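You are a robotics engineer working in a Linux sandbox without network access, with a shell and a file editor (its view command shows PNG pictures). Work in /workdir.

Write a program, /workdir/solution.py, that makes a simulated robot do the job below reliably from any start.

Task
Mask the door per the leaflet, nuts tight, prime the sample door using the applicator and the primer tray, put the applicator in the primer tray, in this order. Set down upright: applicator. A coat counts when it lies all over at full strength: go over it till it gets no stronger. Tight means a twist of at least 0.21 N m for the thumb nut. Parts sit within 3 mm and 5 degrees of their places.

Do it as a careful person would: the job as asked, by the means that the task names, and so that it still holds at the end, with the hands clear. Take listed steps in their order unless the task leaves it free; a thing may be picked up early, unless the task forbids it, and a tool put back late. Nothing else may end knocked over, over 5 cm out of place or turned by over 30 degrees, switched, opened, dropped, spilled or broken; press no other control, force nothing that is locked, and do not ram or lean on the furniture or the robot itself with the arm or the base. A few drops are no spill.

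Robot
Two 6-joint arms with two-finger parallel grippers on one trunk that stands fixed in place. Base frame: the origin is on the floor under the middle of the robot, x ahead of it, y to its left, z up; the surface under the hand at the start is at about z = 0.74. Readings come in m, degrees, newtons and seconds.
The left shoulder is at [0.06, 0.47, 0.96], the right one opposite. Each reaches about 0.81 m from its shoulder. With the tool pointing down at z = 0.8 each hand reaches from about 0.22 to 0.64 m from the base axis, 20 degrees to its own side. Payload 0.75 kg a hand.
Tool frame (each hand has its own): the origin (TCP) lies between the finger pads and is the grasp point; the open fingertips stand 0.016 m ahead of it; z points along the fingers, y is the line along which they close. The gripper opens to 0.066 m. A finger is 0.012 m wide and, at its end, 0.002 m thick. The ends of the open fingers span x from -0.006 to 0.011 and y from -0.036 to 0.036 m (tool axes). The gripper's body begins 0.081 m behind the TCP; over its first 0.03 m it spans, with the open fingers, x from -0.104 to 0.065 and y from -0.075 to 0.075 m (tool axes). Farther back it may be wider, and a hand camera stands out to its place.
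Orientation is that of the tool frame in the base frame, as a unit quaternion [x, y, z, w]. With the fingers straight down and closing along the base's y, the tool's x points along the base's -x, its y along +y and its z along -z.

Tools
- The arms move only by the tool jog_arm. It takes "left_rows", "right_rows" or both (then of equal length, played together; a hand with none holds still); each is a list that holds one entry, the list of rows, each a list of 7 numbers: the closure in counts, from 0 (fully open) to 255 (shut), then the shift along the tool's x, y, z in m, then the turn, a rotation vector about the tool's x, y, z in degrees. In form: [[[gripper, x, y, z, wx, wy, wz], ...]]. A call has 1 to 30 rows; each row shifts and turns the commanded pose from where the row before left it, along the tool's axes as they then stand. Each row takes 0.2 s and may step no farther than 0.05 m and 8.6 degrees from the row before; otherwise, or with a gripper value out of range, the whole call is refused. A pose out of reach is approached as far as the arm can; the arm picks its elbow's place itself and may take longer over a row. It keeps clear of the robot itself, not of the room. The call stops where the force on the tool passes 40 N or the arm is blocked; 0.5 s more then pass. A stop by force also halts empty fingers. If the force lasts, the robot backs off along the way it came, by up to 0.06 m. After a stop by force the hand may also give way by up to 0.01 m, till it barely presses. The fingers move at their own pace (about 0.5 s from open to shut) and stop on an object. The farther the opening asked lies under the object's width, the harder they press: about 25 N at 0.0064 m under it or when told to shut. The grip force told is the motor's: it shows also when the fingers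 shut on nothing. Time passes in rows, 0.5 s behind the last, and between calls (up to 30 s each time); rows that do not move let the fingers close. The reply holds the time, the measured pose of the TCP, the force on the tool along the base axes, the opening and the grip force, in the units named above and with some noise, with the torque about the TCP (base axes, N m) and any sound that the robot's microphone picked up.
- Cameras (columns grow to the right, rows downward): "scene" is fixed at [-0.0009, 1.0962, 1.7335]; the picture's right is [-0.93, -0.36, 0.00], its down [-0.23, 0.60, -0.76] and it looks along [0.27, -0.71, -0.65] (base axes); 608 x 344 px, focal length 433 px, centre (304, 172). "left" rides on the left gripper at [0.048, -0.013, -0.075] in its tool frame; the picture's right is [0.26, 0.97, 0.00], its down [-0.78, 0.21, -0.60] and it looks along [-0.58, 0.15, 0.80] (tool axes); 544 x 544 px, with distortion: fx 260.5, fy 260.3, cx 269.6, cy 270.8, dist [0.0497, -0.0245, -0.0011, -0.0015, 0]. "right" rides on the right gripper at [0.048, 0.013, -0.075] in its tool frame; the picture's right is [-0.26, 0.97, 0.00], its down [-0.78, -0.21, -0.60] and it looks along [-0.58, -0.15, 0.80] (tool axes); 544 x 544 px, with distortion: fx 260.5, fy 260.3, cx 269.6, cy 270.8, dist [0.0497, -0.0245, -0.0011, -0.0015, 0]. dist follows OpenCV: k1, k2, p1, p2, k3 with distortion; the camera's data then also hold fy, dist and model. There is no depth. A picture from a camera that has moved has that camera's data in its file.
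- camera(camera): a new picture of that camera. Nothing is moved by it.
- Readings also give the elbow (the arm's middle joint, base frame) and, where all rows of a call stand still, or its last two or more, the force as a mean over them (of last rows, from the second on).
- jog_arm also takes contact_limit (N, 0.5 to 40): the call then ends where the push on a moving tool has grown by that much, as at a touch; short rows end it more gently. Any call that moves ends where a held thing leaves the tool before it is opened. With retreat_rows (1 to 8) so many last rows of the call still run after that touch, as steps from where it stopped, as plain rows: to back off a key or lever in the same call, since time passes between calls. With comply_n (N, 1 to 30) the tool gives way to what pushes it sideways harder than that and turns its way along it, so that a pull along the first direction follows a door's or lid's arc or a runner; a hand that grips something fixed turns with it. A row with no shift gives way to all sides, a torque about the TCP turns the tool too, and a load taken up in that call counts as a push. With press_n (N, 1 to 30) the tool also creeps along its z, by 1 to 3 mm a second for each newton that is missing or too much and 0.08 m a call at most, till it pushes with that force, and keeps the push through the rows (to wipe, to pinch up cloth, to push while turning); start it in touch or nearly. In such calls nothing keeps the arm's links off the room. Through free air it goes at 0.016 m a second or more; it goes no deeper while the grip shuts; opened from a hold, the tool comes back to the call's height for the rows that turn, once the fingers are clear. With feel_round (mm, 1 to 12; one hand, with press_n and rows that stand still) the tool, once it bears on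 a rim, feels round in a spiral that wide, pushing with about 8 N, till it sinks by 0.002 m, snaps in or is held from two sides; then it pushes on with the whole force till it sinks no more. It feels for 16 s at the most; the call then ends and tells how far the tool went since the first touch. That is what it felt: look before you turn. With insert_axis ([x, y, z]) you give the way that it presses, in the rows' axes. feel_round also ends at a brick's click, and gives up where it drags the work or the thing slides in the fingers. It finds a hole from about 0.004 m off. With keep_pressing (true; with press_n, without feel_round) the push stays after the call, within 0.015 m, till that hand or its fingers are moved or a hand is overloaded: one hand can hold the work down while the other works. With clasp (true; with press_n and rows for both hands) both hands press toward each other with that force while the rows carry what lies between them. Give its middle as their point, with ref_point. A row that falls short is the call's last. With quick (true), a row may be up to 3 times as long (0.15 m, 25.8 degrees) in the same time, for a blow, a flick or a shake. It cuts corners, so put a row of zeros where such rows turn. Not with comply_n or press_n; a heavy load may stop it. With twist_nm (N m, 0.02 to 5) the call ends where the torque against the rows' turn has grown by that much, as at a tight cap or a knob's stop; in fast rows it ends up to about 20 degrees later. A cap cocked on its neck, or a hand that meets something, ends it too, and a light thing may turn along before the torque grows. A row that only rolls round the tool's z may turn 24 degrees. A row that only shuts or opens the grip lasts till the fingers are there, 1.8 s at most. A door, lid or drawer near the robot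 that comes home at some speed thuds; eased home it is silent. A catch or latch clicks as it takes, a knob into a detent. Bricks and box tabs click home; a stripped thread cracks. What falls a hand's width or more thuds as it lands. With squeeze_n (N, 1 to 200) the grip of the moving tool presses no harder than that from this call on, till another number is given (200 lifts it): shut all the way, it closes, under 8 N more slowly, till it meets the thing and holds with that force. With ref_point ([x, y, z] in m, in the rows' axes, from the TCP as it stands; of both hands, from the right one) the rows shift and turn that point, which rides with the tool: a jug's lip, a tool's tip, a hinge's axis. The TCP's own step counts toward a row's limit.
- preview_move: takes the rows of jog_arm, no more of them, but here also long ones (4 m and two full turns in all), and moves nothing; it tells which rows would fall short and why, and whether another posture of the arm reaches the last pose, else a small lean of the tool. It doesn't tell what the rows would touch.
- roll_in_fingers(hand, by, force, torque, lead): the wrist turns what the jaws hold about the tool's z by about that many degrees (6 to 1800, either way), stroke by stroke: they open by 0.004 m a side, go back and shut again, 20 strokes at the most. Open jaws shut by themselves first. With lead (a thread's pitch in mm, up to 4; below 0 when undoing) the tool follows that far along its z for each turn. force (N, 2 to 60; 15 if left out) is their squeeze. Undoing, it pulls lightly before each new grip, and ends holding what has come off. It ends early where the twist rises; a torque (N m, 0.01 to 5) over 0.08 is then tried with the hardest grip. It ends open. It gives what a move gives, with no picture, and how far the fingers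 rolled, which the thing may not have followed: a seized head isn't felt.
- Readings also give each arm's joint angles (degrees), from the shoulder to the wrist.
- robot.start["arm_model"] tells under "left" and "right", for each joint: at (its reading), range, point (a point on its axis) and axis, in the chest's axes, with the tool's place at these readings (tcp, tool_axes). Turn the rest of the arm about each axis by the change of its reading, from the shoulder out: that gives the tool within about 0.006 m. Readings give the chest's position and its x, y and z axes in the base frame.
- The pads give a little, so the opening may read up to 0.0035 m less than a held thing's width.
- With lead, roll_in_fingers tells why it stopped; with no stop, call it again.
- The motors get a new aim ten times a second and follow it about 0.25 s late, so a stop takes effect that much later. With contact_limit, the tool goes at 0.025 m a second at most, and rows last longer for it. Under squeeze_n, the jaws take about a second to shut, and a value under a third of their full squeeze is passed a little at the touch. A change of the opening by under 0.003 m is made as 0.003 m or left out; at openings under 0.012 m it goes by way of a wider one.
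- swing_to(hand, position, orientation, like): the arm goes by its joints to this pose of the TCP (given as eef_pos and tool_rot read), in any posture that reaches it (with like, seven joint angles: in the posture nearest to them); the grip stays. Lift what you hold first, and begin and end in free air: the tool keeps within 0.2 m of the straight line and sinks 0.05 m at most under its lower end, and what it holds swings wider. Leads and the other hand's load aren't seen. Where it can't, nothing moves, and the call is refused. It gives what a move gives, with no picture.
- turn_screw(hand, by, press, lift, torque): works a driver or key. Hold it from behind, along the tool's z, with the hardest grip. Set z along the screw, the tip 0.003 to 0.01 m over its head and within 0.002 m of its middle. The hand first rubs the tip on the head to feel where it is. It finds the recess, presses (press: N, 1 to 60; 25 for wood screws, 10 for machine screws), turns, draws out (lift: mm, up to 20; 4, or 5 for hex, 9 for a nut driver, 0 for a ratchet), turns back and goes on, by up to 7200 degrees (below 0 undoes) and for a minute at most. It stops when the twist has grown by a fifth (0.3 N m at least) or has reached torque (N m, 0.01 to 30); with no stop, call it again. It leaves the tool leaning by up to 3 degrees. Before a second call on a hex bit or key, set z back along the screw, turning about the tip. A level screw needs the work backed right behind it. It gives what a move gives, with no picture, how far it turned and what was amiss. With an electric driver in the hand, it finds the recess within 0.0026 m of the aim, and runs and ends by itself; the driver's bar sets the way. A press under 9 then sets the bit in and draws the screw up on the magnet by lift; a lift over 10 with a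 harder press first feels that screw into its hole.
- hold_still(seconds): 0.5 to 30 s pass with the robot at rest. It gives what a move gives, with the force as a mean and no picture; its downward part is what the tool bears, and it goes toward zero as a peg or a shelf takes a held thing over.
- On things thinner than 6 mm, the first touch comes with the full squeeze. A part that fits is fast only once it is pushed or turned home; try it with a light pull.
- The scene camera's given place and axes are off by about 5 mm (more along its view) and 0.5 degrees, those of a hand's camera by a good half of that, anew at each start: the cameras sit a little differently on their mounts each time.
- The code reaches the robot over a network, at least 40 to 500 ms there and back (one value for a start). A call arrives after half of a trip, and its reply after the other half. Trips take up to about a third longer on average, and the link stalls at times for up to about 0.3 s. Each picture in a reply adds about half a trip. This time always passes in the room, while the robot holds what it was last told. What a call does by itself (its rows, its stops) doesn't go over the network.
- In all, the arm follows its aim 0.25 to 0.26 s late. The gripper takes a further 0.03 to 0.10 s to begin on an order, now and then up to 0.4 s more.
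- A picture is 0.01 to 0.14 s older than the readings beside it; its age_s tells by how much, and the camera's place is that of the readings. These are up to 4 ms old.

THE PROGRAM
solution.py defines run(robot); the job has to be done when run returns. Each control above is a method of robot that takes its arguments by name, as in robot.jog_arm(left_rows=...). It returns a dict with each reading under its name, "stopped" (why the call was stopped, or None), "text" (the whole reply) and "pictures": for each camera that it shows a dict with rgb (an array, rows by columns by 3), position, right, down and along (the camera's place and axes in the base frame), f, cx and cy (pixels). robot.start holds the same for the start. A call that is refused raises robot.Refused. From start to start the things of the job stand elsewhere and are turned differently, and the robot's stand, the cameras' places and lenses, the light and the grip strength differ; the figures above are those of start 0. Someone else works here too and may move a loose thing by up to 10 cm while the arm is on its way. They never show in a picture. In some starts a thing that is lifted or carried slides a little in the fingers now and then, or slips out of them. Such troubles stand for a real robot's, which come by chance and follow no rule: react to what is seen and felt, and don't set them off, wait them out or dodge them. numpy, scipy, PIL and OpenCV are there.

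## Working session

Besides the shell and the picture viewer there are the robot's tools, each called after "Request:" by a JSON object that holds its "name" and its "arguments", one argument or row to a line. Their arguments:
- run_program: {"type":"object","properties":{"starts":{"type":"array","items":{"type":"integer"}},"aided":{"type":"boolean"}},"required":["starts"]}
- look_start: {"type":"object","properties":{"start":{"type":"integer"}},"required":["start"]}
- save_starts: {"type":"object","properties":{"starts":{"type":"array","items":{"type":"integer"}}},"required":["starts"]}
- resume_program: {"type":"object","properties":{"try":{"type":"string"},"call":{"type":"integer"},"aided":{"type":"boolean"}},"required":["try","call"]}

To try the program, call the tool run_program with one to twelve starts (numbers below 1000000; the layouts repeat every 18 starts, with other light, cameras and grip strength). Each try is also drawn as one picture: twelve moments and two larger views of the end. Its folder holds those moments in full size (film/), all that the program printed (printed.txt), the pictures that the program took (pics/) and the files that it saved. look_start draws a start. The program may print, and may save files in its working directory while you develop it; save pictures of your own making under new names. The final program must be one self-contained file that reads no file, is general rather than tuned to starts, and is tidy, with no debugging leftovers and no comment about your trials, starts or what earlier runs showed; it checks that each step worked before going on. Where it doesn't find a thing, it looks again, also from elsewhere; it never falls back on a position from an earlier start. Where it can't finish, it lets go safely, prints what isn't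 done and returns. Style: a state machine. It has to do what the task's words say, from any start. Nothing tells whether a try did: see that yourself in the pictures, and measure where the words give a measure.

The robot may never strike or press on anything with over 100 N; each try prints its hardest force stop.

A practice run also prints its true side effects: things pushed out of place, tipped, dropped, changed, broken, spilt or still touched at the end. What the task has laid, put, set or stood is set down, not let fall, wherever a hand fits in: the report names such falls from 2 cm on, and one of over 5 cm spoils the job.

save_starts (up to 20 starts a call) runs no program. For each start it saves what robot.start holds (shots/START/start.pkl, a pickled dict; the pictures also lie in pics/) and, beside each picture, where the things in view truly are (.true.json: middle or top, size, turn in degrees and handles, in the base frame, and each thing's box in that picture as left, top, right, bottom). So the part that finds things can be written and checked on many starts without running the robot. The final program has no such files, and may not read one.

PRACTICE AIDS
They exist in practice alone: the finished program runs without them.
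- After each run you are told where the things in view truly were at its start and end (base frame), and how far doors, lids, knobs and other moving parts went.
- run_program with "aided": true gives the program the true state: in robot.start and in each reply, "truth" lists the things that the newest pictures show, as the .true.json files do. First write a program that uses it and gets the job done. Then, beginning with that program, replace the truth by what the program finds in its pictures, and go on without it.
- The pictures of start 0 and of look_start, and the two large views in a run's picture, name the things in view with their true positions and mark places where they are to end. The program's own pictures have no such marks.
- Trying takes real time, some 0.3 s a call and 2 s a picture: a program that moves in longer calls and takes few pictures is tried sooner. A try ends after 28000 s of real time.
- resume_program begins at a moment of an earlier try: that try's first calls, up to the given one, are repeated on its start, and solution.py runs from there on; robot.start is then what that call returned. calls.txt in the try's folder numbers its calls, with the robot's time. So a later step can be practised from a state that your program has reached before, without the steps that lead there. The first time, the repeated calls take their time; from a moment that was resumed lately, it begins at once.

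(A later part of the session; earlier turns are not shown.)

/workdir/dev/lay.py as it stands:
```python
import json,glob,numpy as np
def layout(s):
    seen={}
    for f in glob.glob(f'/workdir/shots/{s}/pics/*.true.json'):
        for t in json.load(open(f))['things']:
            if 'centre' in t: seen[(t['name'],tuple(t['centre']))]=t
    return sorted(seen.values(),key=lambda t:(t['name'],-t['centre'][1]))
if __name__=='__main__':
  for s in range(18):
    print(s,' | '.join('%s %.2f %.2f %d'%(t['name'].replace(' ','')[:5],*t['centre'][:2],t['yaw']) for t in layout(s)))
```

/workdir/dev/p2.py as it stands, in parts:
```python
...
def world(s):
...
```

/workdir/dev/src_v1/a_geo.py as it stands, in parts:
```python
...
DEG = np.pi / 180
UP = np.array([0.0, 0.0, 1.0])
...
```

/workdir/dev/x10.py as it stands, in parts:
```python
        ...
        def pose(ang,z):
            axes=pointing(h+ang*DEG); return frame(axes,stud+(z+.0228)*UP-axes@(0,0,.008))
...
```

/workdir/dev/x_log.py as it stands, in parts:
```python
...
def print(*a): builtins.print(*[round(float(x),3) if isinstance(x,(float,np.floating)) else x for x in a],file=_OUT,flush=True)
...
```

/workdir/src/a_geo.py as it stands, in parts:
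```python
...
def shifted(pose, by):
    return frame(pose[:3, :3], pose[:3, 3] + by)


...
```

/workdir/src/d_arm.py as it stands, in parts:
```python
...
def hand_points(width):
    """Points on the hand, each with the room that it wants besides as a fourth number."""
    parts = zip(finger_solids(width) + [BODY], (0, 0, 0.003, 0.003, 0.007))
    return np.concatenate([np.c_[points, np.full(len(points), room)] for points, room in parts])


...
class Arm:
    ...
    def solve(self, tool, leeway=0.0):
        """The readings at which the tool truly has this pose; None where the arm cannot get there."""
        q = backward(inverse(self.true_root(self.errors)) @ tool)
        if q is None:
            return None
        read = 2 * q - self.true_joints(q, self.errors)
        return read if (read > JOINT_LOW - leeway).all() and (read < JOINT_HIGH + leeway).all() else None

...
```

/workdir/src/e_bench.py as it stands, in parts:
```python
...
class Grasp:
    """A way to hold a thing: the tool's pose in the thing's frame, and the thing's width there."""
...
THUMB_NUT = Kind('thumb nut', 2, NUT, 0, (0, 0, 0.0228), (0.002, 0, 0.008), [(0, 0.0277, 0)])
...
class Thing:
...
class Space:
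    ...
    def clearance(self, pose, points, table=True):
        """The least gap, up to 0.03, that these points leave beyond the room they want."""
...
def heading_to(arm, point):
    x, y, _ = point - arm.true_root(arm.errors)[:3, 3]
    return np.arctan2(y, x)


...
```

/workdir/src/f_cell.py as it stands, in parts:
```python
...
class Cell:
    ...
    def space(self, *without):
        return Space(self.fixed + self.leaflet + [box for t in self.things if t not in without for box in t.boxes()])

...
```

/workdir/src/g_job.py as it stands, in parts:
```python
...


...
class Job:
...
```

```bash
        poses, views = self.calibration_poses(arm, 10), []
        while poses:
            arm.swing([poses.pop(np.argmin([np.abs(read - arm.read).max() for read in poses]))], 1.3, False)
            view, guess = arm.look(), np.eye(4)
            if len(arm.sightings) < 2:
                guess = best_places([view], 'wood', DOOR.prisms[0][0], DOOR_TOP, (-0.25, -0.25), (0.25, 0.25),
                                    np.arange(-10, 11, 5) * DEG, 1, 0.004)[0][1]
            fit = Fit(DOOR, guess, [view], [0.03] * 3 + [0.08] * 3, (30, 16, 8, 4, 3))
            if fit.count > 100 and fit.share > 0.7:
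                arm.sight(view, fit)
            views.append(view)
        for view in views:
            view.pose = arm.camera_at(view.read)
        self.views += views

    def scan(self, arm, swerve=0.0):
        """Looks over the arm's side of the table from above."""
        for x, y in ((-0.15, 0.14), (0.08, 0.18), (0.06, 0.44), (-0.12, 0.40)):
            tool = viewpoint(arm, self.space(), np.array([x, arm.side * y, 0]), 0.33, 5 * DEG, swerve)
            if tool is not None:
                self.travel(arm, tool, 1.3, False)
                self.views.append(arm.look())

    def past_others(self, thing, view):
        """The view without what stands higher than the thing and may hide it."""
        return view.past([solid for other in self.things if other is not thing for solid in other.solids()
                          if other.pose[2, 3] > thing.pose[2, 3] + 0.002])

    def check(self, thing, views, reaches=(30, 16, 8, 4, 3)):
        """Updates a resting thing's pose from some views; tells whether it shows there."""
        fit = refit(thing.kind, thing.pose, [self.past_others(thing, view) for view in views], reaches)
        if fit:
            thing.pose = fit.pose
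        return fit is not None

    def take_stock(self):
        """Renews the list of loose things from the views; gives the kinds of which some are still missing."""
        self.things = [thing for thing in self.things if thing.mounted or
                       self.check(thing, clearest(self.views, apply(thing.pose, 0.015 * UP), 4), (8, 4, 3))]
        missing = []
        for kind in KINDS:
            wanted = kind.count - sum(thing.kind is kind for thing in self.things)
            fits = locate(kind, self.views, self.space())[:wanted] if wanted else []
            self.things += [Thing(kind, fit.pose) for fit in fits]
            missing += [kind] * (len(fits) < wanted)
        return missing

    def watch(self, arm, thing, reaches=(30, 16, 8, 4, 3)):
        """Makes sure that a resting thing and its neighbours are still where they were."""
        view = arm.look()
        if arm.load:
            arm.load.pose = arm.tool @ inverse(arm.hold)
        if not self.check(thing, [view], reaches):
            raise Trouble(f'the {thing.kind.name} is not where it was')
        for other in self.things:
            if not other.mounted and other not in (thing, arm.load) and np.linalg.norm((other.pose - thing.pose)[:3, 3]) < 0.2:
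                hiding = [solid for t in self.things if t is not other for solid in t.solids()]
                if filled(other.kind.shape, other.pose, [view.past(hiding)]) < 0.25:
                    raise Trouble(f'the {other.kind.name} is not where it was')

    def check_hold(self, arm):
        """Updates how the arm's load sits in the fingers; tells whether it could be seen there."""
        thing, view = arm.load, arm.look()
        if arm.width < arm.grasp.span - 0.006:
            raise Trouble(f'the {thing.kind.name} is not in the fingers')
        tool, spread = arm.tool_at(view.read), [0.004, 0.001, 0.004, 1 * DEG, 4 * DEG, 1 * DEG]
        fit = Fit(thing.kind.shape, tool @ inverse(arm.hold), [view], spread, (16, 8, 4, 3), tool[:3, :3])
        seen = fit.count >= 12 and fit.share > 0.35
        if seen:
            arm.hold = inverse(fit.pose) @ tool
        thing.pose = arm.tool @ inverse(arm.hold)
        return seen

    # -- handling

    def take(self, arm, thing, grasp):
        """Picks a thing up, looking at it on the way down."""
        arm.closure = 0
        self.travel(arm, backed_off(thing.pose @ grasp.tool))
        self.watch(arm, thing)
        arm.closure = closure_for(grasp.opening)
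        arm.glide(shifted(thing.pose @ grasp.tool, 0.002 * UP))
        self.watch(arm, thing, (16, 8, 4, 3))
        arm.settle(thing.pose @ grasp.tool, 0.0018, thing.kind.pad)
        arm.grip(0)
        if abs(arm.width + 0.001 - grasp.span) > 0.004:
            raise Trouble(f'the fingers have missed the {thing.kind.name}')
        arm.load, arm.grasp, arm.hold = thing, grasp, inverse(thing.pose) @ arm.tool
        arm.glide(shifted(arm.tool, 0.03 * UP))
        self.check_hold(arm)

    def hover(self, arm, pose, height):
        """Carries the load to a height over this pose and sees how it sits in the fingers there."""
        self.travel(arm, shifted(pose @ arm.hold, (height + 0.015) * UP), rest=False)
        arm.glide(shifted(pose @ arm.hold, height * UP))
        self.check_hold(arm)

    def release(self, arm):
        arm.grip(arm.grasp.opening)
        arm.load = None
        arm.glide(backed_off(arm.tool))

    def set_down(self, arm, pose):
        """Lowers the load till it stands at this pose, and lets go."""
        thing = arm.load
        arm.glide(shifted(pose @ arm.hold, -0.004 * UP), 0.004)
        thing.pose = arm.tool @ inverse(arm.hold)
        if thing.pose[2, 3] - pose[2, 3] > 0.007:
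            raise Trouble(f'the {thing.kind.name} has met something on its way down')
        thing.pose = shifted(pose, (thing.pose - pose)[:3, 3] * (1, 1, 0))
        self.release(arm)
        self.watch(arm, thing)

    def put(self, arm, station):
        pose = station.best(arm, arm.grasp)[1][0]
        self.hover(arm, pose, 0.015)
        self.set_down(arm, pose)

    def station(self, thing, poses, period=None):
        """A choice of single poses, each also turned by the thing's period or by another."""
        return Station([[turned] for pose in poses for turned in thing.kind.alike(pose, period)], self.space(thing))

    def resting_places(self, thing, wet):
        """Stations where a thing can be left for a while; a wet one only on the panel."""
        kind, space = thing.kind, self.space(thing)
        turns = [rot_z(yaw) for yaw in np.arange(0, max(kind.period - DEG, DEG), 30 * DEG)]
        poses = []
        if not wet:
            rim = np.c_[kind.shape.points, np.full(len(kind.shape.points), 0.015)]
            for x, y, turn in itertools.product((-0.12, -0.05, 0.03), (-0.34, -0.26, -0.21, -0.17, 0.17, 0.21, 0.26), turns):
                pose = frame(turn, (x, y, 0))
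                if apply(pose, rim[:, :3])[:, 0].min() > TABLE_EDGE and space.clearance(pose, rim, False) > 0:
                    poses.append(pose)
        if kind is PAD_TOOL and wet or kind is THUMB_NUT:
            poses += [frame(turn, (0, y, PANEL_TOP)) for y in (-0.03, 0, 0.03) for turn in turns]
        if kind is SIDE and not any(t.mounted for t in self.things if t.kind is SIDE):  # across the end shields' handles
            poses += [frame(rot_z(side * 90 * DEG), (0, 0, DOOR_TOP + 0.018)) for side in (1, -1)]
        return [Station([[turned] for turned in kind.alike(pose)], space) for pose in poses]

    def plan(self, thing, goal, later=(), wet=False):
        """The first leg of the best way to a goal: cost, arm, grasp, and the resting place if it needs one."""
        here = self.station(thing, [thing.pose])
        best = (*best_leg(self.arms, thing.kind, [here, goal], later), None)
        if best[0] > REGRASP_COST * (1.5 + len(later)):
            for place in self.resting_places(thing, wet):
                onward = best_leg(self.arms, thing.kind, [goal, place], later)[0] + REGRASP_COST
                if onward < best[0]:
                    cost, arm, grasp = best_leg(self.arms, thing.kind, [here, place])
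                    best = min(best, (cost + onward, arm, grasp, place), key=lambda option: option[0])
        return (*best, here)

    def holder(self):
        return next((arm for arm in self.arms if arm.load), None)

    def fetch(self, thing, goal, later=(), wet=False):
        """Gets a thing into a hand that can work with it at the goal; gives that arm and the goal's poses."""
        arm = self.holder()
        if arm and goal.best(arm, arm.grasp)[0] > 1.5 * REGRASP_COST:
            places = self.resting_places(thing, wet) + [*later]
            best = cheapest([(place.best(arm, arm.grasp)[0], place) for place in places], lambda place: min(
                100, best_leg(self.arms, thing.kind, [goal, place], later)[0]))
            if best is None:
                raise Trouble(f'there is no place to leave the {thing.kind.name}')
            self.put(arm, best[1])
        for _ in range(3):
            if not self.holder():
                _, arm, grasp, place, here = self.plan(thing, goal, later, wet)
                if arm is None:
                    break
                thing.pose = here.best(arm, grasp)[1][0]
                self.take(arm, thing, grasp)
                if place:
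                    self.put(arm, place)
        if not self.holder():
            raise Trouble(f'the {thing.kind.name} cannot be brought to its place')
        return arm, goal.best(arm, arm.grasp)[1]
EOF
cat > src/g_job.py <<'EOF'
from f_cell import *


# ---------------------------------------------------------------- masking

NUT_SEAT, NUT_START = DOOR_TOP + 2 * PLATE, 0.044
STROKE_OPENING = 0.044


class Seat:
    """The place of a part that goes over posts, and how far below their tips it lies."""

    def __init__(self, name, kind, pose, depth):
        self.name, self.kind, self.pose, self.depth = name, kind, pose, depth
        self.part = None
        self.tight = kind is not THUMB_NUT

    def offsets(self, pose):
        """How far each hole of the part at this pose lies from its place."""
        holes = self.kind.shape.holes
        return min((apply(pose, holes) - apply(goal, holes) for goal in self.kind.alike(self.pose)), key=np.linalg.norm)


def leaflet_seats():
    """The parts in the order in which they go on."""
    ends = [Seat(f'{name} end shield', END, frame(at=(0, side * PIN_Y, DOOR_TOP)), PIN_TOP - DOOR_TOP)
            for name, side in (('left', 1), ('right', -1))]
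    flanks = [Seat(f'{name} side shield', SIDE, frame(rot_z(-side * 90 * DEG), (side * (POST_X - HOLE_Y), 0, DOOR_TOP)),
                   STUD_TOP - DOOR_TOP - PLATE) for name, side in (('far', 1), ('near', -1))]
    nuts = [Seat(f'{name} thumb nut', THUMB_NUT, frame(at=(side * POST_X, 0, NUT_START)), STUD_TOP - NUT_START)
            for name, side in (('far', 1), ('near', -1))]
    return ends + flanks + nuts


def thread_on(cell, arm, seat, goal):
    """Feels the held part onto its posts, circling as it sinks, and lowers it all the way."""
    part = arm.load
    cell.hover(arm, goal, seat.depth + 0.005)
    for radius in (0.003, 0.003, 0.004, 0.005):
        top = shifted(goal @ arm.hold, seat.depth * UP)
        arm.settle(shifted(top, 0.003 * UP), 0.001, inverse(arm.hold)[:3, 3], 0.1 if seat.kind.period else 0.01, 4)
        search = [*np.outer([0.001, -0.001, -0.003], UP), *spiral((0.0007, radius), (0.003, 0.006), 2.5), -0.006 * UP]
        arm.trace([shifted(top, by) for by in search])
        cell.check_hold(arm)
        if seat.offsets(part.pose)[:, 2].max() < seat.depth - 0.002:
            home = [*spiral((0.001, 0.001), (0.006, seat.depth + 0.001), 1.5), -(seat.depth + 0.001) * UP]
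            arm.trace([shifted(top, by) for by in home], free=False)
            cell.check_hold(arm)
            if seat.offsets(part.pose)[:, 2].max() < min(0.005, seat.depth - 0.003):
                return
        arm.glide(shifted(arm.tool, (top[2, 3] + 0.007 - arm.tool[2, 3]) * UP), free=False)
        cell.check_hold(arm)
    raise Trouble(f'the {seat.name} does not go onto its posts')


def sits(cell, arm, seat, part):
    """Looks whether the part lies at its seat, from nearby and then from farther off."""
    for distance in (None, 0.2):
        if distance:
            cell.travel(arm, viewpoint(arm, cell.space(), seat.pose[:3, 3], distance, 20 * DEG))
        view = cell.past_others(part, arm.look())
        fit = Fit(part.kind.shape, part.pose, [view], [0.005] * 3 + [0.05, 0.05, 0.05 if part.kind.period else 1e-4])
        if fit.count >= 12 and fit.share > 0.35:
            part.pose = fit.pose
            if np.linalg.norm(seat.offsets(fit.pose), axis=1).max() < 0.0045:
                return True
    return False


def stroke_pose(nut, grasp, heading):
    return frame(rot_z(heading), nut.pose[:3, 3]) @ grasp.tool


def stroke_plan(cell, nut):
    """The arm, the grasp and the headings of the longest free clockwise stroke about the nut."""
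    space, hand, best = cell.space(nut), hand_points(STROKE_OPENING), (0, None, None, None)
    for arm, grasp in itertools.product(cell.arms, THUMB_NUT.grasps):
        def free(heading):
            tool = stroke_pose(nut, grasp, heading)
            low = frame(tool[:3, :3], tool[:3, 3] + (NUT_SEAT - nut.pose[2, 3]) * UP)
            return max(effort(arm.solve(tool)), effort(arm.solve(low))) < 1.6 and space.clearance(low, hand) > 0.003

        ahead = heading_to(arm, nut.pose[:3, 3]) + (np.pi if grasp.lean < 0 else 0)
        for fine, run in itertools.groupby(ahead + np.arange(105, -106, -5) * DEG, free):
            headings = list(run)
            worth = fine * (headings[0] - headings[-1]) * np.cos(grasp.lean)
            if worth > best[0]:
                best = worth, arm, grasp, headings
    if best[0] < 12 * DEG:
        raise Trouble('no hand can turn the thumb nut')
    return best[1:]


def see_height(cell, arm, nut):
    """Updates the height of a nut on its stud."""
    fit = Fit(NUT, nut.pose, [arm.look()], [0.001, 0.001, 0.002, 0.005, 0.005, 1e-4], (8, 4, 3))
    if fit.count < 12 or fit.share < 0.35:
        raise Trouble('the thumb nut does not show on its stud')
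    nut.pose[2, 3] = fit.pose[2, 3]
    return fit.pose[2, 3]


def run_down(cell, nut):
    """Turns a nut stroke by stroke, with the full grip, till it is down and the fingers slip round it."""
    arm, grasp, headings = stroke_plan(cell, nut)
    sweep = headings[0] - headings[-1]
    arm.closure = closure_for(STROKE_OPENING)
    cell.travel(arm, backed_off(stroke_pose(nut, grasp, headings[len(headings) // 2])))
    arm.glide(stroke_pose(nut, grasp, headings[len(headings) // 2]))
    back, heights, twists = headings[len(headings) // 2::-1], [], []
    for _ in range(11):
        for stroke in range(int(np.ceil(330 * DEG / sweep))):
            arm.trace([stroke_pose(nut, grasp, heading) for heading in back[1:-1:2] + back[-1:]], free=False)
            arm.settle(stroke_pose(nut, grasp, headings[0]), 0.002, THUMB_NUT.pad, 0.005, 3)
            if stroke == 0:
                heights.append(see_height(cell, arm, nut))
                if len(heights) > 2 and heights[-3] - heights[-1] < 0.0008 and heights[-1] < NUT_SEAT + 0.0028:
                    arm.glide(backed_off(arm.tool))
                    return
            arm.closure = 255
            arm.trace([stroke_pose(nut, grasp, heading) for heading in np.linspace(
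                headings[0], headings[-1], 2 + int(sweep / (8 * DEG)))[1:]], rest=False, free=False)
            if arm.width < grasp.span - 0.006:
                raise Trouble('the fingers have slipped off the thumb nut')
            twists.append(np.dot(arm.reply[f'{arm.name}_ft_torque'], arm.tool[:3, 2]) / arm.tool[2, 2])
            arm.closure, back = closure_for(STROKE_OPENING), headings[::-1]
    raise Trouble('the thumb nut does not come down')


# ---------------------------------------------------------------- priming

PATCHES = np.array([[(x + dx, y + dy, PANEL_TOP) for dx in np.linspace(-0.005, 0.005, 6) for dy in np.linspace(-0.006, 0.006, 6)]
                    for x in np.linspace(-0.033, 0.033, 4) for y in np.linspace(-0.06, 0.06, 5)])
PRESS = 0.008  # how far below a surface the arm aims to press the pad on it
FULL_COAT, BARE_WOOD, STRONGER = 0.1, 0.24, 0.035  # in warmth of colour


def wipe_station(cell, applicator):
    """The middle of the panel and then its corners, for each way round that the pad can lie square in it."""
    choices = []
    for turn in np.arange(4) * 90 * DEG:
        room = PANEL - np.abs(rot_z(turn)[:2, :2]) @ PAD - 0.009
        choices.append([frame(rot_z(turn), (x, y, PANEL_TOP)) for x, y in [(0, 0), *rectangle(*room)]])
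    return Station(choices, cell.space(applicator))


def rub(cell, arm, poses):
    """Lowers the pad at the first pose, slides it through the others and back, and lifts it."""
    tools = [shifted(pose @ arm.hold, -PRESS * UP) for pose in [*poses, poses[0]]]
    arm.glide(tools[0], 0.005, rest=False)
    height = (arm.tool @ inverse(arm.hold) - poses[0])[2, 3]
    if abs(height) > 0.006:
        raise Trouble('the applicator does not lie on the surface')
    arm.trace([tool for start, end in zip(tools, tools[1:]) for tool in line(start, end, 0.008)], rest=False, free=False)
    arm.glide(shifted(poses[0] @ arm.hold, 0.035 * UP), free=False)
    cell.check_hold(arm)


def coat_warmth(cell, arm):
    """How warm in colour each patch of the panel is: primer is grey, wood is not. Looks past the applicator."""
    def past_hand(view):
        return view.past([apply(arm.tool_at(view.read) @ inverse(arm.hold), solid) for solid in APPLICATOR.solids])

    def shown(view):
        view = view.past([solid for thing in cell.things if thing.mounted for solid in thing.solids()])
        pixels, depth = view.project(PATCHES)
        return pixels, (sample(view.blind.astype(np.float32), pixels, 1) < 0.01) & (depth > 0.03)

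    trial, space, points, options = past_hand(arm.look()), cell.space(arm.load), cell.swept(arm), []
    for by in itertools.product(np.arange(-0.15, 0.16, 0.05), np.arange(-0.2, 0.21, 0.05), (0.04, 0.09)):
        tool = shifted(arm.tool, by)
        if effort(arm.solve(tool)) < 2 and space.clearance(tool, points) > 0.015:
            trial.pose = arm.camera_at(arm.solve(tool))
            options.append((tool, shown(trial)[1].mean(1) > 0.7, np.linalg.norm(by)))
    warmth = np.full(len(PATCHES), np.nan)
    for _ in range(min(5, len(options))):
        unseen = np.isnan(warmth)
        tool, expected, _ = options.pop(np.argmax([(o[1] & unseen).sum() - 4 * o[2] for o in options]))
        if (expected & unseen).any():
            cell.travel(arm, tool)
            view = past_hand(arm.look())
            pixels, visible = shown(view)
            colour = np.minimum(sample(view.rgb.astype(np.float32), pixels) * np.exp([-arm.cast[0], 0, -arm.cast[1]]), 232)
            for k in np.flatnonzero(unseen & (visible.mean(1) > 0.3)):
                red, _, blue = np.median(colour[k, visible[k]], 0)
                warmth[k] = np.log((red + 1) / (blue + 1))
    return warmth


# ---------------------------------------------------------------- the state machine

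class State(enum.Enum):
    CALIBRATE = enum.auto()
    SURVEY = enum.auto()
    MOUNT = enum.auto()
    TIGHTEN = enum.auto()
    DIP = enum.auto()
    WIPE = enum.auto()
    STOW = enum.auto()
    RECOVER = enum.auto()
    GIVE_UP = enum.auto()
    FINISH = enum.auto()
    DONE = enum.auto()


class Job:
    """Each state is the method of its name: it does one step, checks it and gives the next state."""

    PATIENCE = 5  # troubles in a row

    def __init__(self, robot):
        self.robot = robot
        self.cell = None
        self.state = State.CALIBRATE
        self.troubles = 0
        self.seats = leaflet_seats()
        self.dips = self.rounds = 0
        self.fresh = False
        self.warmth = None
        self.primed = self.stowed = False

    def run(self):
        while self.state is not State.DONE:
            self.step()

    def step(self):
        try:
            self.state = getattr(self, self.state.name.lower())()
        except (Trouble, self.robot.Refused) as trouble:
            print(f'{self.state.name.lower()}: {trouble}')
            self.troubles += 1
            if self.state in (State.GIVE_UP, State.FINISH) or self.cell is None:
                self.report()
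                self.state = State.DONE
            else:
                self.state = State.RECOVER if self.troubles <= self.PATIENCE else State.GIVE_UP

    def undone(self):
        """What is still to do, in order, each with its state."""
        steps = [(State.MOUNT, f'putting on the {seat.name}') for seat in self.seats if not seat.part]
        steps += [(State.TIGHTEN, f'tightening the {seat.name}') for seat in self.seats if not seat.tight]
        steps += [(State.WIPE if self.fresh else State.DIP, 'priming the door')] * (not self.primed)
        return steps + [(State.STOW, 'putting the applicator in the tray')] * (not self.stowed)

    def advance(self):
        self.troubles = 0
        return self.next_state()

    def next_state(self):
        return self.undone()[0][0] if self.undone() else State.FINISH

    def report(self):
        for _, step in self.undone():
            print('not done:', step)

    def the(self, kind):
        if not self.cell.loose(kind):
            raise Trouble(f'the {kind.name} has not been found')
        return self.cell.loose(kind)[0]

    def tray_station(self):
        return self.cell.station(self.the(PAD_TOOL), [shifted(self.the(PRIMER_TRAY).pose, PRIMER_TOP * UP)], 15 * DEG)

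    def over_tray(self, later=()):
        """Brings the applicator over the tray and sees that the tray is still there."""
        cell, tray = self.cell, self.the(PRIMER_TRAY)
        arm, (pose,) = cell.fetch(self.the(PAD_TOOL), self.tray_station(), later, self.dips > 0)
        cell.hover(arm, pose, 0.03)
        cell.watch(arm, tray)
        pose = frame(pose[:3, :3], (*tray.pose[:2, 3], PRIMER_TOP))
        arm.glide(shifted(pose @ arm.hold, 0.014 * UP))
        cell.watch(arm, tray, (16, 8, 4, 3))
        return arm, pose

    # -- the states

    def calibrate(self):
        cell = self.cell = self.cell or Cell(self.robot)
        for arm in cell.arms:
            if len(arm.sightings) < 7:
                for each in cell.arms:
                    cell.park(each)
                cell.calibrate(arm)
                if len(arm.sightings) < 7:
                    raise Trouble(f'the {arm.name} hand has not seen the door often enough')
                cell.scan(arm)
        cell.leaflet = leaflet_boxes(cell.views)
        return State.SURVEY

    def survey(self):
        cell = self.cell
        for swerve in (0, 45 * DEG, -45 * DEG):
            if swerve or not cell.views:
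                for arm in sorted(cell.arms, key=lambda arm: arm.parked):
                    cell.scan(arm, swerve)
            missing = cell.take_stock()
            if not missing:
                break
        cell.views = []
        return self.next_state()

    def mount(self):
        cell, seat = self.cell, next(seat for seat in self.seats if not seat.part)
        self.the(seat.kind)
        part = min(cell.loose(seat.kind), key=lambda part: cell.plan(part, cell.station(part, [seat.pose]))[0])
        arm, (goal,) = cell.fetch(part, cell.station(part, [seat.pose]))
        thread_on(cell, arm, seat, goal)
        cell.release(arm)
        arm.grip(OPEN_WIDTH)
        if not sits(cell, arm, seat, part):
            raise Trouble(f'the {seat.name} does not lie at its place')
        seat.part, part.pose, part.mounted = part, goal.copy(), True
        return self.advance()

    def tighten(self):
        seat = next(seat for seat in self.seats if not seat.tight)
        run_down(self.cell, seat.part)
        seat.tight = True
        return self.advance()

    def dip(self):
        cell, applicator = self.cell, self.the(PAD_TOOL)
        panel = cell.station(applicator, [frame(at=(0, y, PANEL_TOP)) for y in (-0.03, 0.03)], 30 * DEG)
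        arm, pose = self.over_tray([panel, wipe_station(cell, applicator)])
        self.dips += 1
        rub(cell, arm, [shifted(pose, (x, y, 0)) for x, y in [(0, 0), *rectangle(0.008, 0.008)]])
        self.fresh = True
        return State.WIPE

    def wipe(self):
        cell, applicator = self.cell, self.the(PAD_TOOL)
        arm, (middle, *corners) = cell.fetch(applicator, wipe_station(cell, applicator), [self.tray_station()], True)
        cell.hover(arm, middle, 0.02)
        rub(cell, arm, [middle, *corners * 3, corners[0]])
        before, self.warmth, self.rounds = self.warmth, coat_warmth(cell, arm), self.rounds + 1
        warmest = np.nanmax(self.warmth)
        settled = before is not None and not (before - self.warmth > STRONGER).any()
        self.primed = settled and warmest < (BARE_WOOD if self.dips > 1 else FULL_COAT)
        if not self.primed and self.rounds >= 6:
            return State.GIVE_UP
        self.fresh = warmest < FULL_COAT
        return self.advance()

    def stow(self):
        arm, pose = self.over_tray()
        self.cell.set_down(arm, pose)
        self.stowed = True
        return self.advance()

    def recover(self):
        """Frees the hands, then has everything looked for anew."""
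        cell = self.cell
        for arm in cell.arms:
            if arm.load and arm.width > arm.grasp.span - 0.006:
                arm.glide(shifted(arm.tool, 0.03 * UP), free=False)
                cell.check_hold(arm)
                places = cell.resting_places(arm.load, arm.load.kind is PAD_TOOL and self.dips > 0)
                if arm.load.kind is PAD_TOOL and self.dips:
                    places.append(self.tray_station())
                best = cheapest([(place.best(arm, arm.grasp)[0], place) for place in places], lambda place: 0)
                if best is None:
                    return State.GIVE_UP
                cell.put(arm, best[1])
            elif not arm.parked and arm.tool[2, 3] < 0.12:
                arm.load = None
                arm.grip(min(OPEN_WIDTH, max(arm.width + 0.016, 0.03)))
                arm.glide(backed_off(arm.tool), free=False)
            arm.load = None
        if any(len(arm.sightings) < 7 for arm in cell.arms):
            return State.CALIBRATE
        cell.views = []
        return State.SURVEY

    def give_up(self):
        """Lowers what a hand still holds till it rests, and lets go."""
        arm = self.cell.holder()
        if arm:
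            goal = arm.tool
            while arm.tool[2, 3] - goal[2, 3] < 0.008 and goal[2, 3] > 0:
                goal = shifted(goal, -0.008 * UP)
                arm.trace([goal], free=False)
            self.cell.release(arm)
        return State.FINISH

    def finish(self):
        for arm in self.cell.arms:
            self.cell.park(arm)
        self.report()
        return State.DONE


def run(robot):
    Job(robot).run()
EOF
cd dev && cat > p2.py <<'EOF'
from util import *
from g_job import *
from lay import layout
KN={k.name:k for k in KINDS}
class Rb: pass
def world(s):
    L=layout(s); d=[t for t in L if t['name']=='sample door'][0]; c=Cell.__new__(Cell); c.base=inverse(frame(at=(*d['centre'][:2],.74)))
    r=Rb(); r.start=pickle.load(open(f'../shots/{s}/start.pkl','rb')); c.arms=[Arm(r,h,c.base) for h in('left','right')]
    c.things=[Thing(KN[t['name']],frame(rot_z((t['yaw']+(90 if t['name']=='end shield' else 0))*DEG),(*apply(c.base,t['centre'])[:2],0))) for t in L if t['name'] in KN]
    c.fixed=fixed_boxes(c.base); lf=[t for t in L if t['name']=='leaflet']
    x,y,yaw=(*apply(c.base,lf[0]['centre'])[:2],lf[0]['yaw']+90) if lf else (.32,-.03,0)
    c.leaflet=[(frame(rot_z(yaw*DEG),(x,y,0))@frame(rot_y(27*DEG),(-.09,0,0)),(-0.012, -0.23, 0), (0.1, 0.23, 0.31))]
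    def take(arm,thing,grasp): arm.load,arm.grasp=thing,grasp; out.append('%s%d/%d'%(arm.name[0].upper(),round(grasp.lean/DEG),round(grasp.heading/DEG)))
    def put(arm,st):
        cost,(p,*_)=st.best(arm,arm.grasp); arm.load.pose=p; arm.load=None; out.append('>(%.2f %.2f %.3f %d; %.1f)'%(*p[:3,3],yaw_of(p)/DEG,cost))
    c.take,c.put=take,put
    return c
if __name__=='__main__':
  for s in map(int,sys.argv[1:]) if sys.argv[1:] else range(18):
    out=[]; c=world(s); t0=time.time(); j=Job(None); j.cell=c
    try:
      for seat in j.seats:
        if not c.loose(seat.kind): continue
        plans={p:c.plan(p,c.station(p,[seat.pose]))[0] for p in c.loose(seat.kind)}; part=min(plans,key=plans.get); out.append('| %s %.1f'%(seat.name[0]+seat.kind.name[0],plans[part]))
        arm,(goal,)=c.fetch(part,c.station(part,[seat.pose])); arm.load=None; seat.part,part.pose,part.mounted=part,goal.copy(),True
      out.append('\n    ')
      for seat in j.seats[4:]:
        if seat.part: a,g,h=stroke_plan(c,seat.part); out.append('| turn %s%d %d'%(a.name[0],round(g.lean/DEG),round((h[0]-h[-1])/DEG)))
      ap=j.the(PAD_TOOL); panel=c.station(ap,[frame(at=(0,y,PANEL_TOP)) for y in(-.03,.03)],30*DEG)
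      out.append('| dip'); st=j.tray_station(); a,_=c.fetch(ap,st,[panel,wipe_station(c,ap)]); out.append('%.1f'%st.best(a,a.grasp)[0])
      out.append('| wipe'); st=wipe_station(c,ap); a,_=c.fetch(ap,st,[j.tray_station()],True); out.append('%.1f'%st.best(a,a.grasp)[0])
      out.append('| stow'); st=j.tray_station(); a,_=c.fetch(ap,st,(),True); out.append('%.1f'%st.best(a,a.grasp)[0])
    except Trouble as e: out.append('!!! %s'%e)
    print(s,*out,'%.0fs'%(time.time()-t0),flush=True)
EOF
(timeout 550 python3 p2.py 0 1 2 3 4 5 6 7 8 > /tmp/a.txt 2>&1 &) ; timeout 550 python3 p2.py 9 10 11 12 13 14 15 16 17 > /tmp/b.txt 2>&1; sleep 20; cat /tmp/a.txt /tmp/b.txt
```

```text
0 | le 1.0 L21/0 | re 0.8 R14/0 | fs 8.8 L-35/180 >(0.00 0.00 0.048 -90; 0.6) R-42/0 | ns 1.5 L-21/0 | ft 2.0 R42/0 | nt 0.6 R14/0 
     | turn r42 20 | turn r0 210 | dip R42/90 0.3 | wipe 1.6 | stow 0.3 10s
1 | le 0.4 L0/0 | re 2.0 L35/0 | fs 0.5 L-7/180 | ns 0.4 L-7/0 | ft 1.8 L-35/0 | nt 2.1 R42/0 
     | turn l0 210 | turn l0 210 | dip R21/0 0.4 | wipe >(0.07 -0.24 0.010 42; 0.4) L42/90 0.2 | stow 1.7 18s
2 | le 0.4 L-7/0 | re 1.3 R-21/0 | fs 0.5 L0/0 | ns 0.5 L-7/0 | ft 4.4 R-7/0 >(-0.12 -0.17 0.000 -59; 0.2) L14/0 | nt 2.3 R35/0 
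     | turn l0 210 | turn l0 210 | dip R-35/0 0.2 | wipe >(0.00 -0.03 0.024 -90; 0.9) L7/0 0.2 | stow >(0.00 -0.03 0.024 -120; 0.1) R35/0 0.2 39s
3 | le 0.6 L7/0 | re 1.5 R-28/0 | fs 2.4 L-42/180 | ns 0.6 L-7/0 | ft 5.9 R-7/0 >(-0.12 -0.17 0.000 -59; 0.2) L28/0 | nt 0.9 R28/0 
     | turn l35 70 | turn l0 210 | dip R42/0 2.0 | wipe >(0.00 -0.03 0.024 29; 0.9) L28/90 0.7 | stow >(0.00 -0.03 0.024 -150; 0.4) R42/0 2.0 21s
4 | le 0.4 L-7/0 | re 2.3 R-28/0 | fs 0.7 L7/0 | ns 0.5 L0/0 | ft 0.6 L14/0 | nt 1.2 R28/0 
     | turn l14 140 | turn l0 210 | dip R35/0 0.2 | wipe >(0.00 -0.03 0.024 59; 1.3) L14/0 0.2 | stow >(0.00 -0.03 0.024 -120; 0.2) R35/0 0.2 15s
5 | le 0.4 L-7/0 | re 7.9 R14/0 >(0.03 -0.26 0.000 119; 0.9) L35/0 | fs 0.5 L0/0 | ns 0.5 L0/0 | ft 4.8 R-14/0 >(-0.12 -0.26 0.000 -40; 0.2) L21/0 | nt 2.1 R42/0 
     | turn l0 210 | turn l0 210 | dip R7/0 0.1 | wipe >(-0.02 -0.47 0.010 128; 0.1) R49/0 >(0.00 -0.03 0.024 59; 3.1) L7/0 0.2 | stow >(0.00 -0.03 0.024 -120; 0.2) R49/0 0.2 41s
6 | le 0.6 L7/0 | re 0.5 R7/0 | fs 2.4 L-42/180 | ns 0.7 L-21/0 | ft 1.3 R35/0 | nt 0.4 R7/0 
     | turn r35 70 | turn l0 210 | dip R42/90 1.7 | wipe 0.5 | stow 1.7 8s
7 | le 0.4 L0/0 | re 1.0 R21/0 | fs 1.3 L14/0 | ns 0.5 L-7/0 | ft 4.8 R49/0 | nt 0.7 R-28/0 
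     | turn l35 120 | turn l0 210 | dip R28/0 0.2 | wipe >(0.00 -0.03 0.024 59; 0.6) L21/0 0.4 | stow >(0.00 -0.03 0.024 -120; 0.4) R28/0 0.2 10s
9 | le 0.4 L0/0 | re 0.8 R-21/0 | fs 1.1 L14/0 | ns 0.4 L-7/0 | ft 4.6 R49/0 | nt 0.7 R21/0 
     | turn l35 120 | turn l0 210 | dip R28/90 0.2 | wipe >(0.00 -0.03 0.024 -30; 0.6) L21/0 0.4 | stow >(0.00 -0.03 0.024 -120; 0.4) R28/0 0.2 15s
10 | le 0.4 L-7/0 | re 1.0 R21/0 | fs 1.4 L14/0 | ns 0.4 L-7/0 | ft 1.2 L21/0 | nt 1.0 R21/0 
     | turn l35 120 | turn l0 210 | dip R28/0 0.2 | wipe >(0.00 -0.03 0.024 59; 0.6) L21/0 0.4 | stow >(0.00 -0.03 0.024 -120; 0.4) R28/0 0.2 15s
11 | le 0.7 L7/0 | re 0.9 R21/0 | fs 4.4 L-42/180 | ns 1.2 L-7/0 | ft 4.3 R49/0 | nt 0.8 R21/0 
     | turn l42 40 | turn l0 210 | dip R-35/0 0.1 | wipe >(0.00 -0.03 0.024 -90; 0.7) L49/0 1.2 | stow >(0.00 -0.03 0.024 -90; 0.6) R-35/0 0.1 12s
12 | le 0.4 L0/0 | re 1.9 R-35/0 | fs 0.7 L7/0 | ns 0.4 L-7/0 | ft 0.7 L21/0 | nt 0.5 L14/0 
     | turn l14 140 | turn l0 210 | dip R35/90 0.2 | wipe >(0.00 -0.03 0.024 -30; 1.3) L14/0 0.2 | stow >(0.00 -0.03 0.024 -120; 0.2) R35/0 0.2 16s
13 | le 0.4 L0/0 | re 1.0 R-21/0 | fs 1.3 L-35/180 | ns 0.4 L-7/0 | ft 4.6 R49/0 | nt 0.7 R-28/0 
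     | turn l35 120 | turn l0 210 | dip R28/0 0.2 | wipe >(0.00 -0.03 0.024 59; 0.6) L21/0 0.4 | stow >(0.00 -0.03 0.024 -90; 0.3) R-35/0 0.1 20s
14 | le 0.4 L-7/0 | re 1.9 R-35/0 | fs 0.6 L14/0 | ns 0.4 L-7/0 | ft 4.7 R-7/0 >(-0.12 -0.17 0.000 -59; 0.2) L21/0 | nt 1.1 R28/0 
     | turn l14 140 | turn l0 210 | dip R35/0 0.4 | wipe >(0.00 -0.03 0.024 59; 1.3) L14/0 0.2 | stow >(0.00 -0.03 0.024 -120; 0.2) R35/0 0.4 33s
15 | le 0.4 L-7/0 | re 0.7 R-7/0 | fs 0.7 L7/0 | ns 0.5 L-14/0 | ft 2.1 R42/0 | nt 0.6 R-21/0 
     | turn l14 160 | turn l0 210 | dip R42/0 0.3 | wipe 1.9 | stow 0.3 10s
16 | le 0.4 L0/0 | re 0.5 R0/0 | fs 1.2 L14/0 | ns 0.5 L-14/0 | ft 1.2 R35/0 | nt 0.4 R-14/0 
     | turn l28 120 | turn l0 210 | dip R-35/0 0.1 | wipe 0.7 | stow 0.1 11s
17 | le 0.5 L7/0 | re 1.5 R-28/0 | fs 1.6 L-35/180 | ns 0.5 L-7/0 | ft 1.3 L35/0 
     | turn l35 70 | dip R-35/0 0.4 | wipe >(0.00 -0.03 0.024 -150; 1.2) L28/90 0.7 | stow >(0.00 -0.03 0.024 -120; 0.4) R35/0 0.4 7s
```

```bash
cd /workdir/dev; tail -2 /tmp/a.txt; cat > p3.py <<'EOF'
from p2 import *
for s in (0,8,3):
    out=[]; c=world(s); j=Job(None); c.things=[Thing(seat.kind,seat.pose.copy()) for seat in j.seats]; nut=c.things[4]; space=c.space(nut); hand=hand_points(.044)
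    for arm in c.arms:
        for lean in (38,42,46,50,54,58):
            g=Grasp(THUMB_NUT,0,lean*DEG,.0277,0); row=[]
            for h in range(60,-61,-10):
                tool=stroke_pose(nut,g,heading_to(arm,nut.pose[:3,3])+h*DEG); low=shifted(tool,-.008*UP); q=arm.solve(low,15*DEG)
                row.append('%3s/%2d'%('--' if q is None else round(q[2]/DEG),min(30,space.clearance(low,hand)*1000)))
            print(s,arm.name[0],lean,*row)
EOF
python3 p3.py
```

```text
8 | le 0.8 L14/0 | re 1.0 R14/0 | fs 3.5 L-42/180 | ns 0.8 L7/180 | ft 4.2 R49/0 | nt 0.6 R-21/0 
     | turn l42 40 | turn l0 210 | dip R28/0 0.4 | wipe >(0.00 -0.03 0.024 90; 1.1) L49/0 1.2 | stow >(0.00 -0.03 0.024 -90; 0.6) R-35/0 0.4 9s
0 l 38  --/12  --/12  --/12  --/12  --/12  --/11  16/ 9  --/ 8  --/ 7  --/ 7  --/ 7  --/ 8  --/10
0 l 42  --/12  --/12  --/12  --/12  20/12  31/11  34/ 8  31/ 7  20/ 7  --/ 7  --/ 7  --/ 8  --/10
0 l 46  --/12  --/12  --/12  --/12  33/11  40/ 9  43/ 8  40/ 6  33/ 6  --/ 6  --/ 6  --/ 7  --/10
0 l 50  --/11  --/12  --/12  26/12  41/10  47/ 8  49/ 7  47/ 6  41/ 5  26/ 3  --/ 3  --/ 3  --/ 3
0 l 54  --/ 9  --/12  --/12  34/12  46/ 9  52/ 7  53/ 6  52/ 5  46/ 4  34/-3  --/-3  --/-3  --/-2
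0 l 58  --/ 8  --/ 9  --/ 9  39/ 9  50/ 7  55/ 1  57/ 2  55/ 3  50/ 1  39/-7  --/-9  --/-7  --/-4
0 r 38  --/10  --/ 8  --/ 7  29/ 7  39/ 8  44/ 8  46/10  44/12  39/12  29/12  --/12  --/12  --/12
0 r 42  --/ 9  --/ 8  --/ 7  38/ 7  46/ 7  51/ 7  52/ 9  51/11  46/12  38/12  --/12  --/12  --/12
0 r 46  --/ 9  --/ 7  28/ 6  44/ 6  52/ 6  56/ 7  58/ 8  56/10  52/12  44/12  28/12  --/12  --/12
0 r 50  --/ 3  --/ 3  35/ 3  49/ 4  56/ 5  61/ 6  62/ 8  61/ 8  56/11  49/12  35/12  --/12  --/11
0 r 54  --/-3  --/-3  39/-3  52/-2  60/ 4  64/ 5  66/ 6  64/ 7  60/ 9  52/12  39/12  --/12  --/ 9
0 r 58  --/-9  --/-10  42/-7  55/-4  63/ 3  67/ 3  --/ 3  67/ 4  63/ 8  55/ 9  42/ 9  --/ 9  --/ 7
8 l 38  --/12  --/12  --/12  36/12  44/12  48/12  50/10  48/ 8  44/ 8  36/ 7  --/ 7  --/ 8  --/10
8 l 42  --/12  --/12  28/12  43/12  50/12  55/11  56/ 9  55/ 8  50/ 7  43/ 7  28/ 7  --/ 8  --/ 9
8 l 46  --/12  --/12  35/12  48/12  55/12  59/10  61/ 8  59/ 7  55/ 6  48/ 6  35/ 6  --/ 7  --/ 9
8 l 50  --/11  --/12  40/12  52/12  59/11  64/ 9  65/ 8  64/ 6  59/ 5  52/ 4  40/ 3  --/ 3  --/ 3
8 l 54  --/ 9  --/12  44/12  56/12  63/ 9  67/ 7  68/ 6  67/ 5  63/ 4  56/-1  44/-3  --/-3  --/-3
8 l 58  --/ 7  22/ 9  47/ 9  58/ 9  66/ 8  70/ 5  --/ 3  70/ 3  66/ 3  58/-3  47/-6  22/-9  --/-10
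8 r 38  --/10  --/ 8  --/ 7  --/ 7  --/ 7  --/ 8  --/ 9  --/11  --/12  --/12  --/12  --/12  --/12
8 r 42  --/10  --/ 8  --/ 7  --/ 7  --/ 7  22/ 7  27/ 8  22/11  --/12  --/12  --/12  --/12  --/12
8 r 46  --/10  --/ 8  --/ 6  --/ 6  26/ 6  35/ 6  38/ 8  35/ 9  26/11  --/12  --/12  --/12  --/12
8 r 50  --/ 4  --/ 3  --/ 3  --/ 3  35/ 5  43/ 6  45/ 7  43/ 8  35/10  --/12  --/12  --/12  --/11
8 r 54  --/-2  --/-3  --/-3  27/-3  42/ 4  48/ 5  50/ 6  48/ 7  42/ 9  27/11  --/12  --/12  --/10
8 r 58  --/-3  --/-6  --/-8  33/-7  46/ 0  52/ 3  54/ 2  52/ 1  46/ 7  33/ 9  --/ 9  --/ 9  --/ 8
3 l 38  --/12  33/12  47/12  55/12  60/12  63/12  64/10  63/ 9  60/ 8  55/ 7  47/ 7  33/ 7  --/ 9
3 l 42  --/12  38/12  51/12  59/12  65/12  68/12  69/10  68/ 8  65/ 7  59/ 7  51/ 7  38/ 7  --/ 9
3 l 46  --/11  42/12  55/12  63/12  69/12  72/10  73/ 9  72/ 7  69/ 6  63/ 6  55/ 6  42/ 7  --/ 8
3 l 50  --/10  45/12  58/12  66/12  72/12  75/ 9  76/ 8  75/ 6  72/ 5  66/ 5  58/ 3  45/ 4  --/ 3
3 l 54  21/ 9  47/11  60/12  69/12  75/10  78/ 8  --/ 7  78/ 6  75/ 5  69/ 3  60/-3  47/-1  21/-3
3 l 58  23/ 7  49/ 9  62/ 9  71/ 9  77/ 9  80/ 7  --/ 0  80/ 3  77/ 2  71/ 1  62/-6  49/-3  23/-5
3 r 38  --/11  --/ 9  --/ 7  --/ 7  --/ 7  --/ 8  --/ 9  --/11  --/12  --/12  --/12  --/12  --/12
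3 r 42  --/11  --/ 9  --/ 7  --/ 7  --/ 7  --/ 7  --/ 8  --/10  --/12  --/12  --/12  --/12  --/12
3 r 46  --/10  --/ 8  --/ 7  --/ 6  --/ 6  --/ 6  --/ 7  --/ 9  --/11  --/12  --/12  --/12  --/12
3 r 50  --/ 3  --/ 3  --/ 4  --/ 3  --/ 5  --/ 5  --/ 6  --/ 8  --/ 9  --/12  --/12  --/12  --/12
3 r 54  --/-3  --/-3  --/-2  --/-3  --/ 4  --/ 5  --/ 6  --/ 7  --/ 8  --/10  --/12  --/12  --/10
3 r 58  --/-7  --/-5  --/-4  --/-7  --/ 1  23/ 3  28/ 3  23/ 0  --/ 7  --/ 9  --/ 9  --/ 9  --/ 9
```

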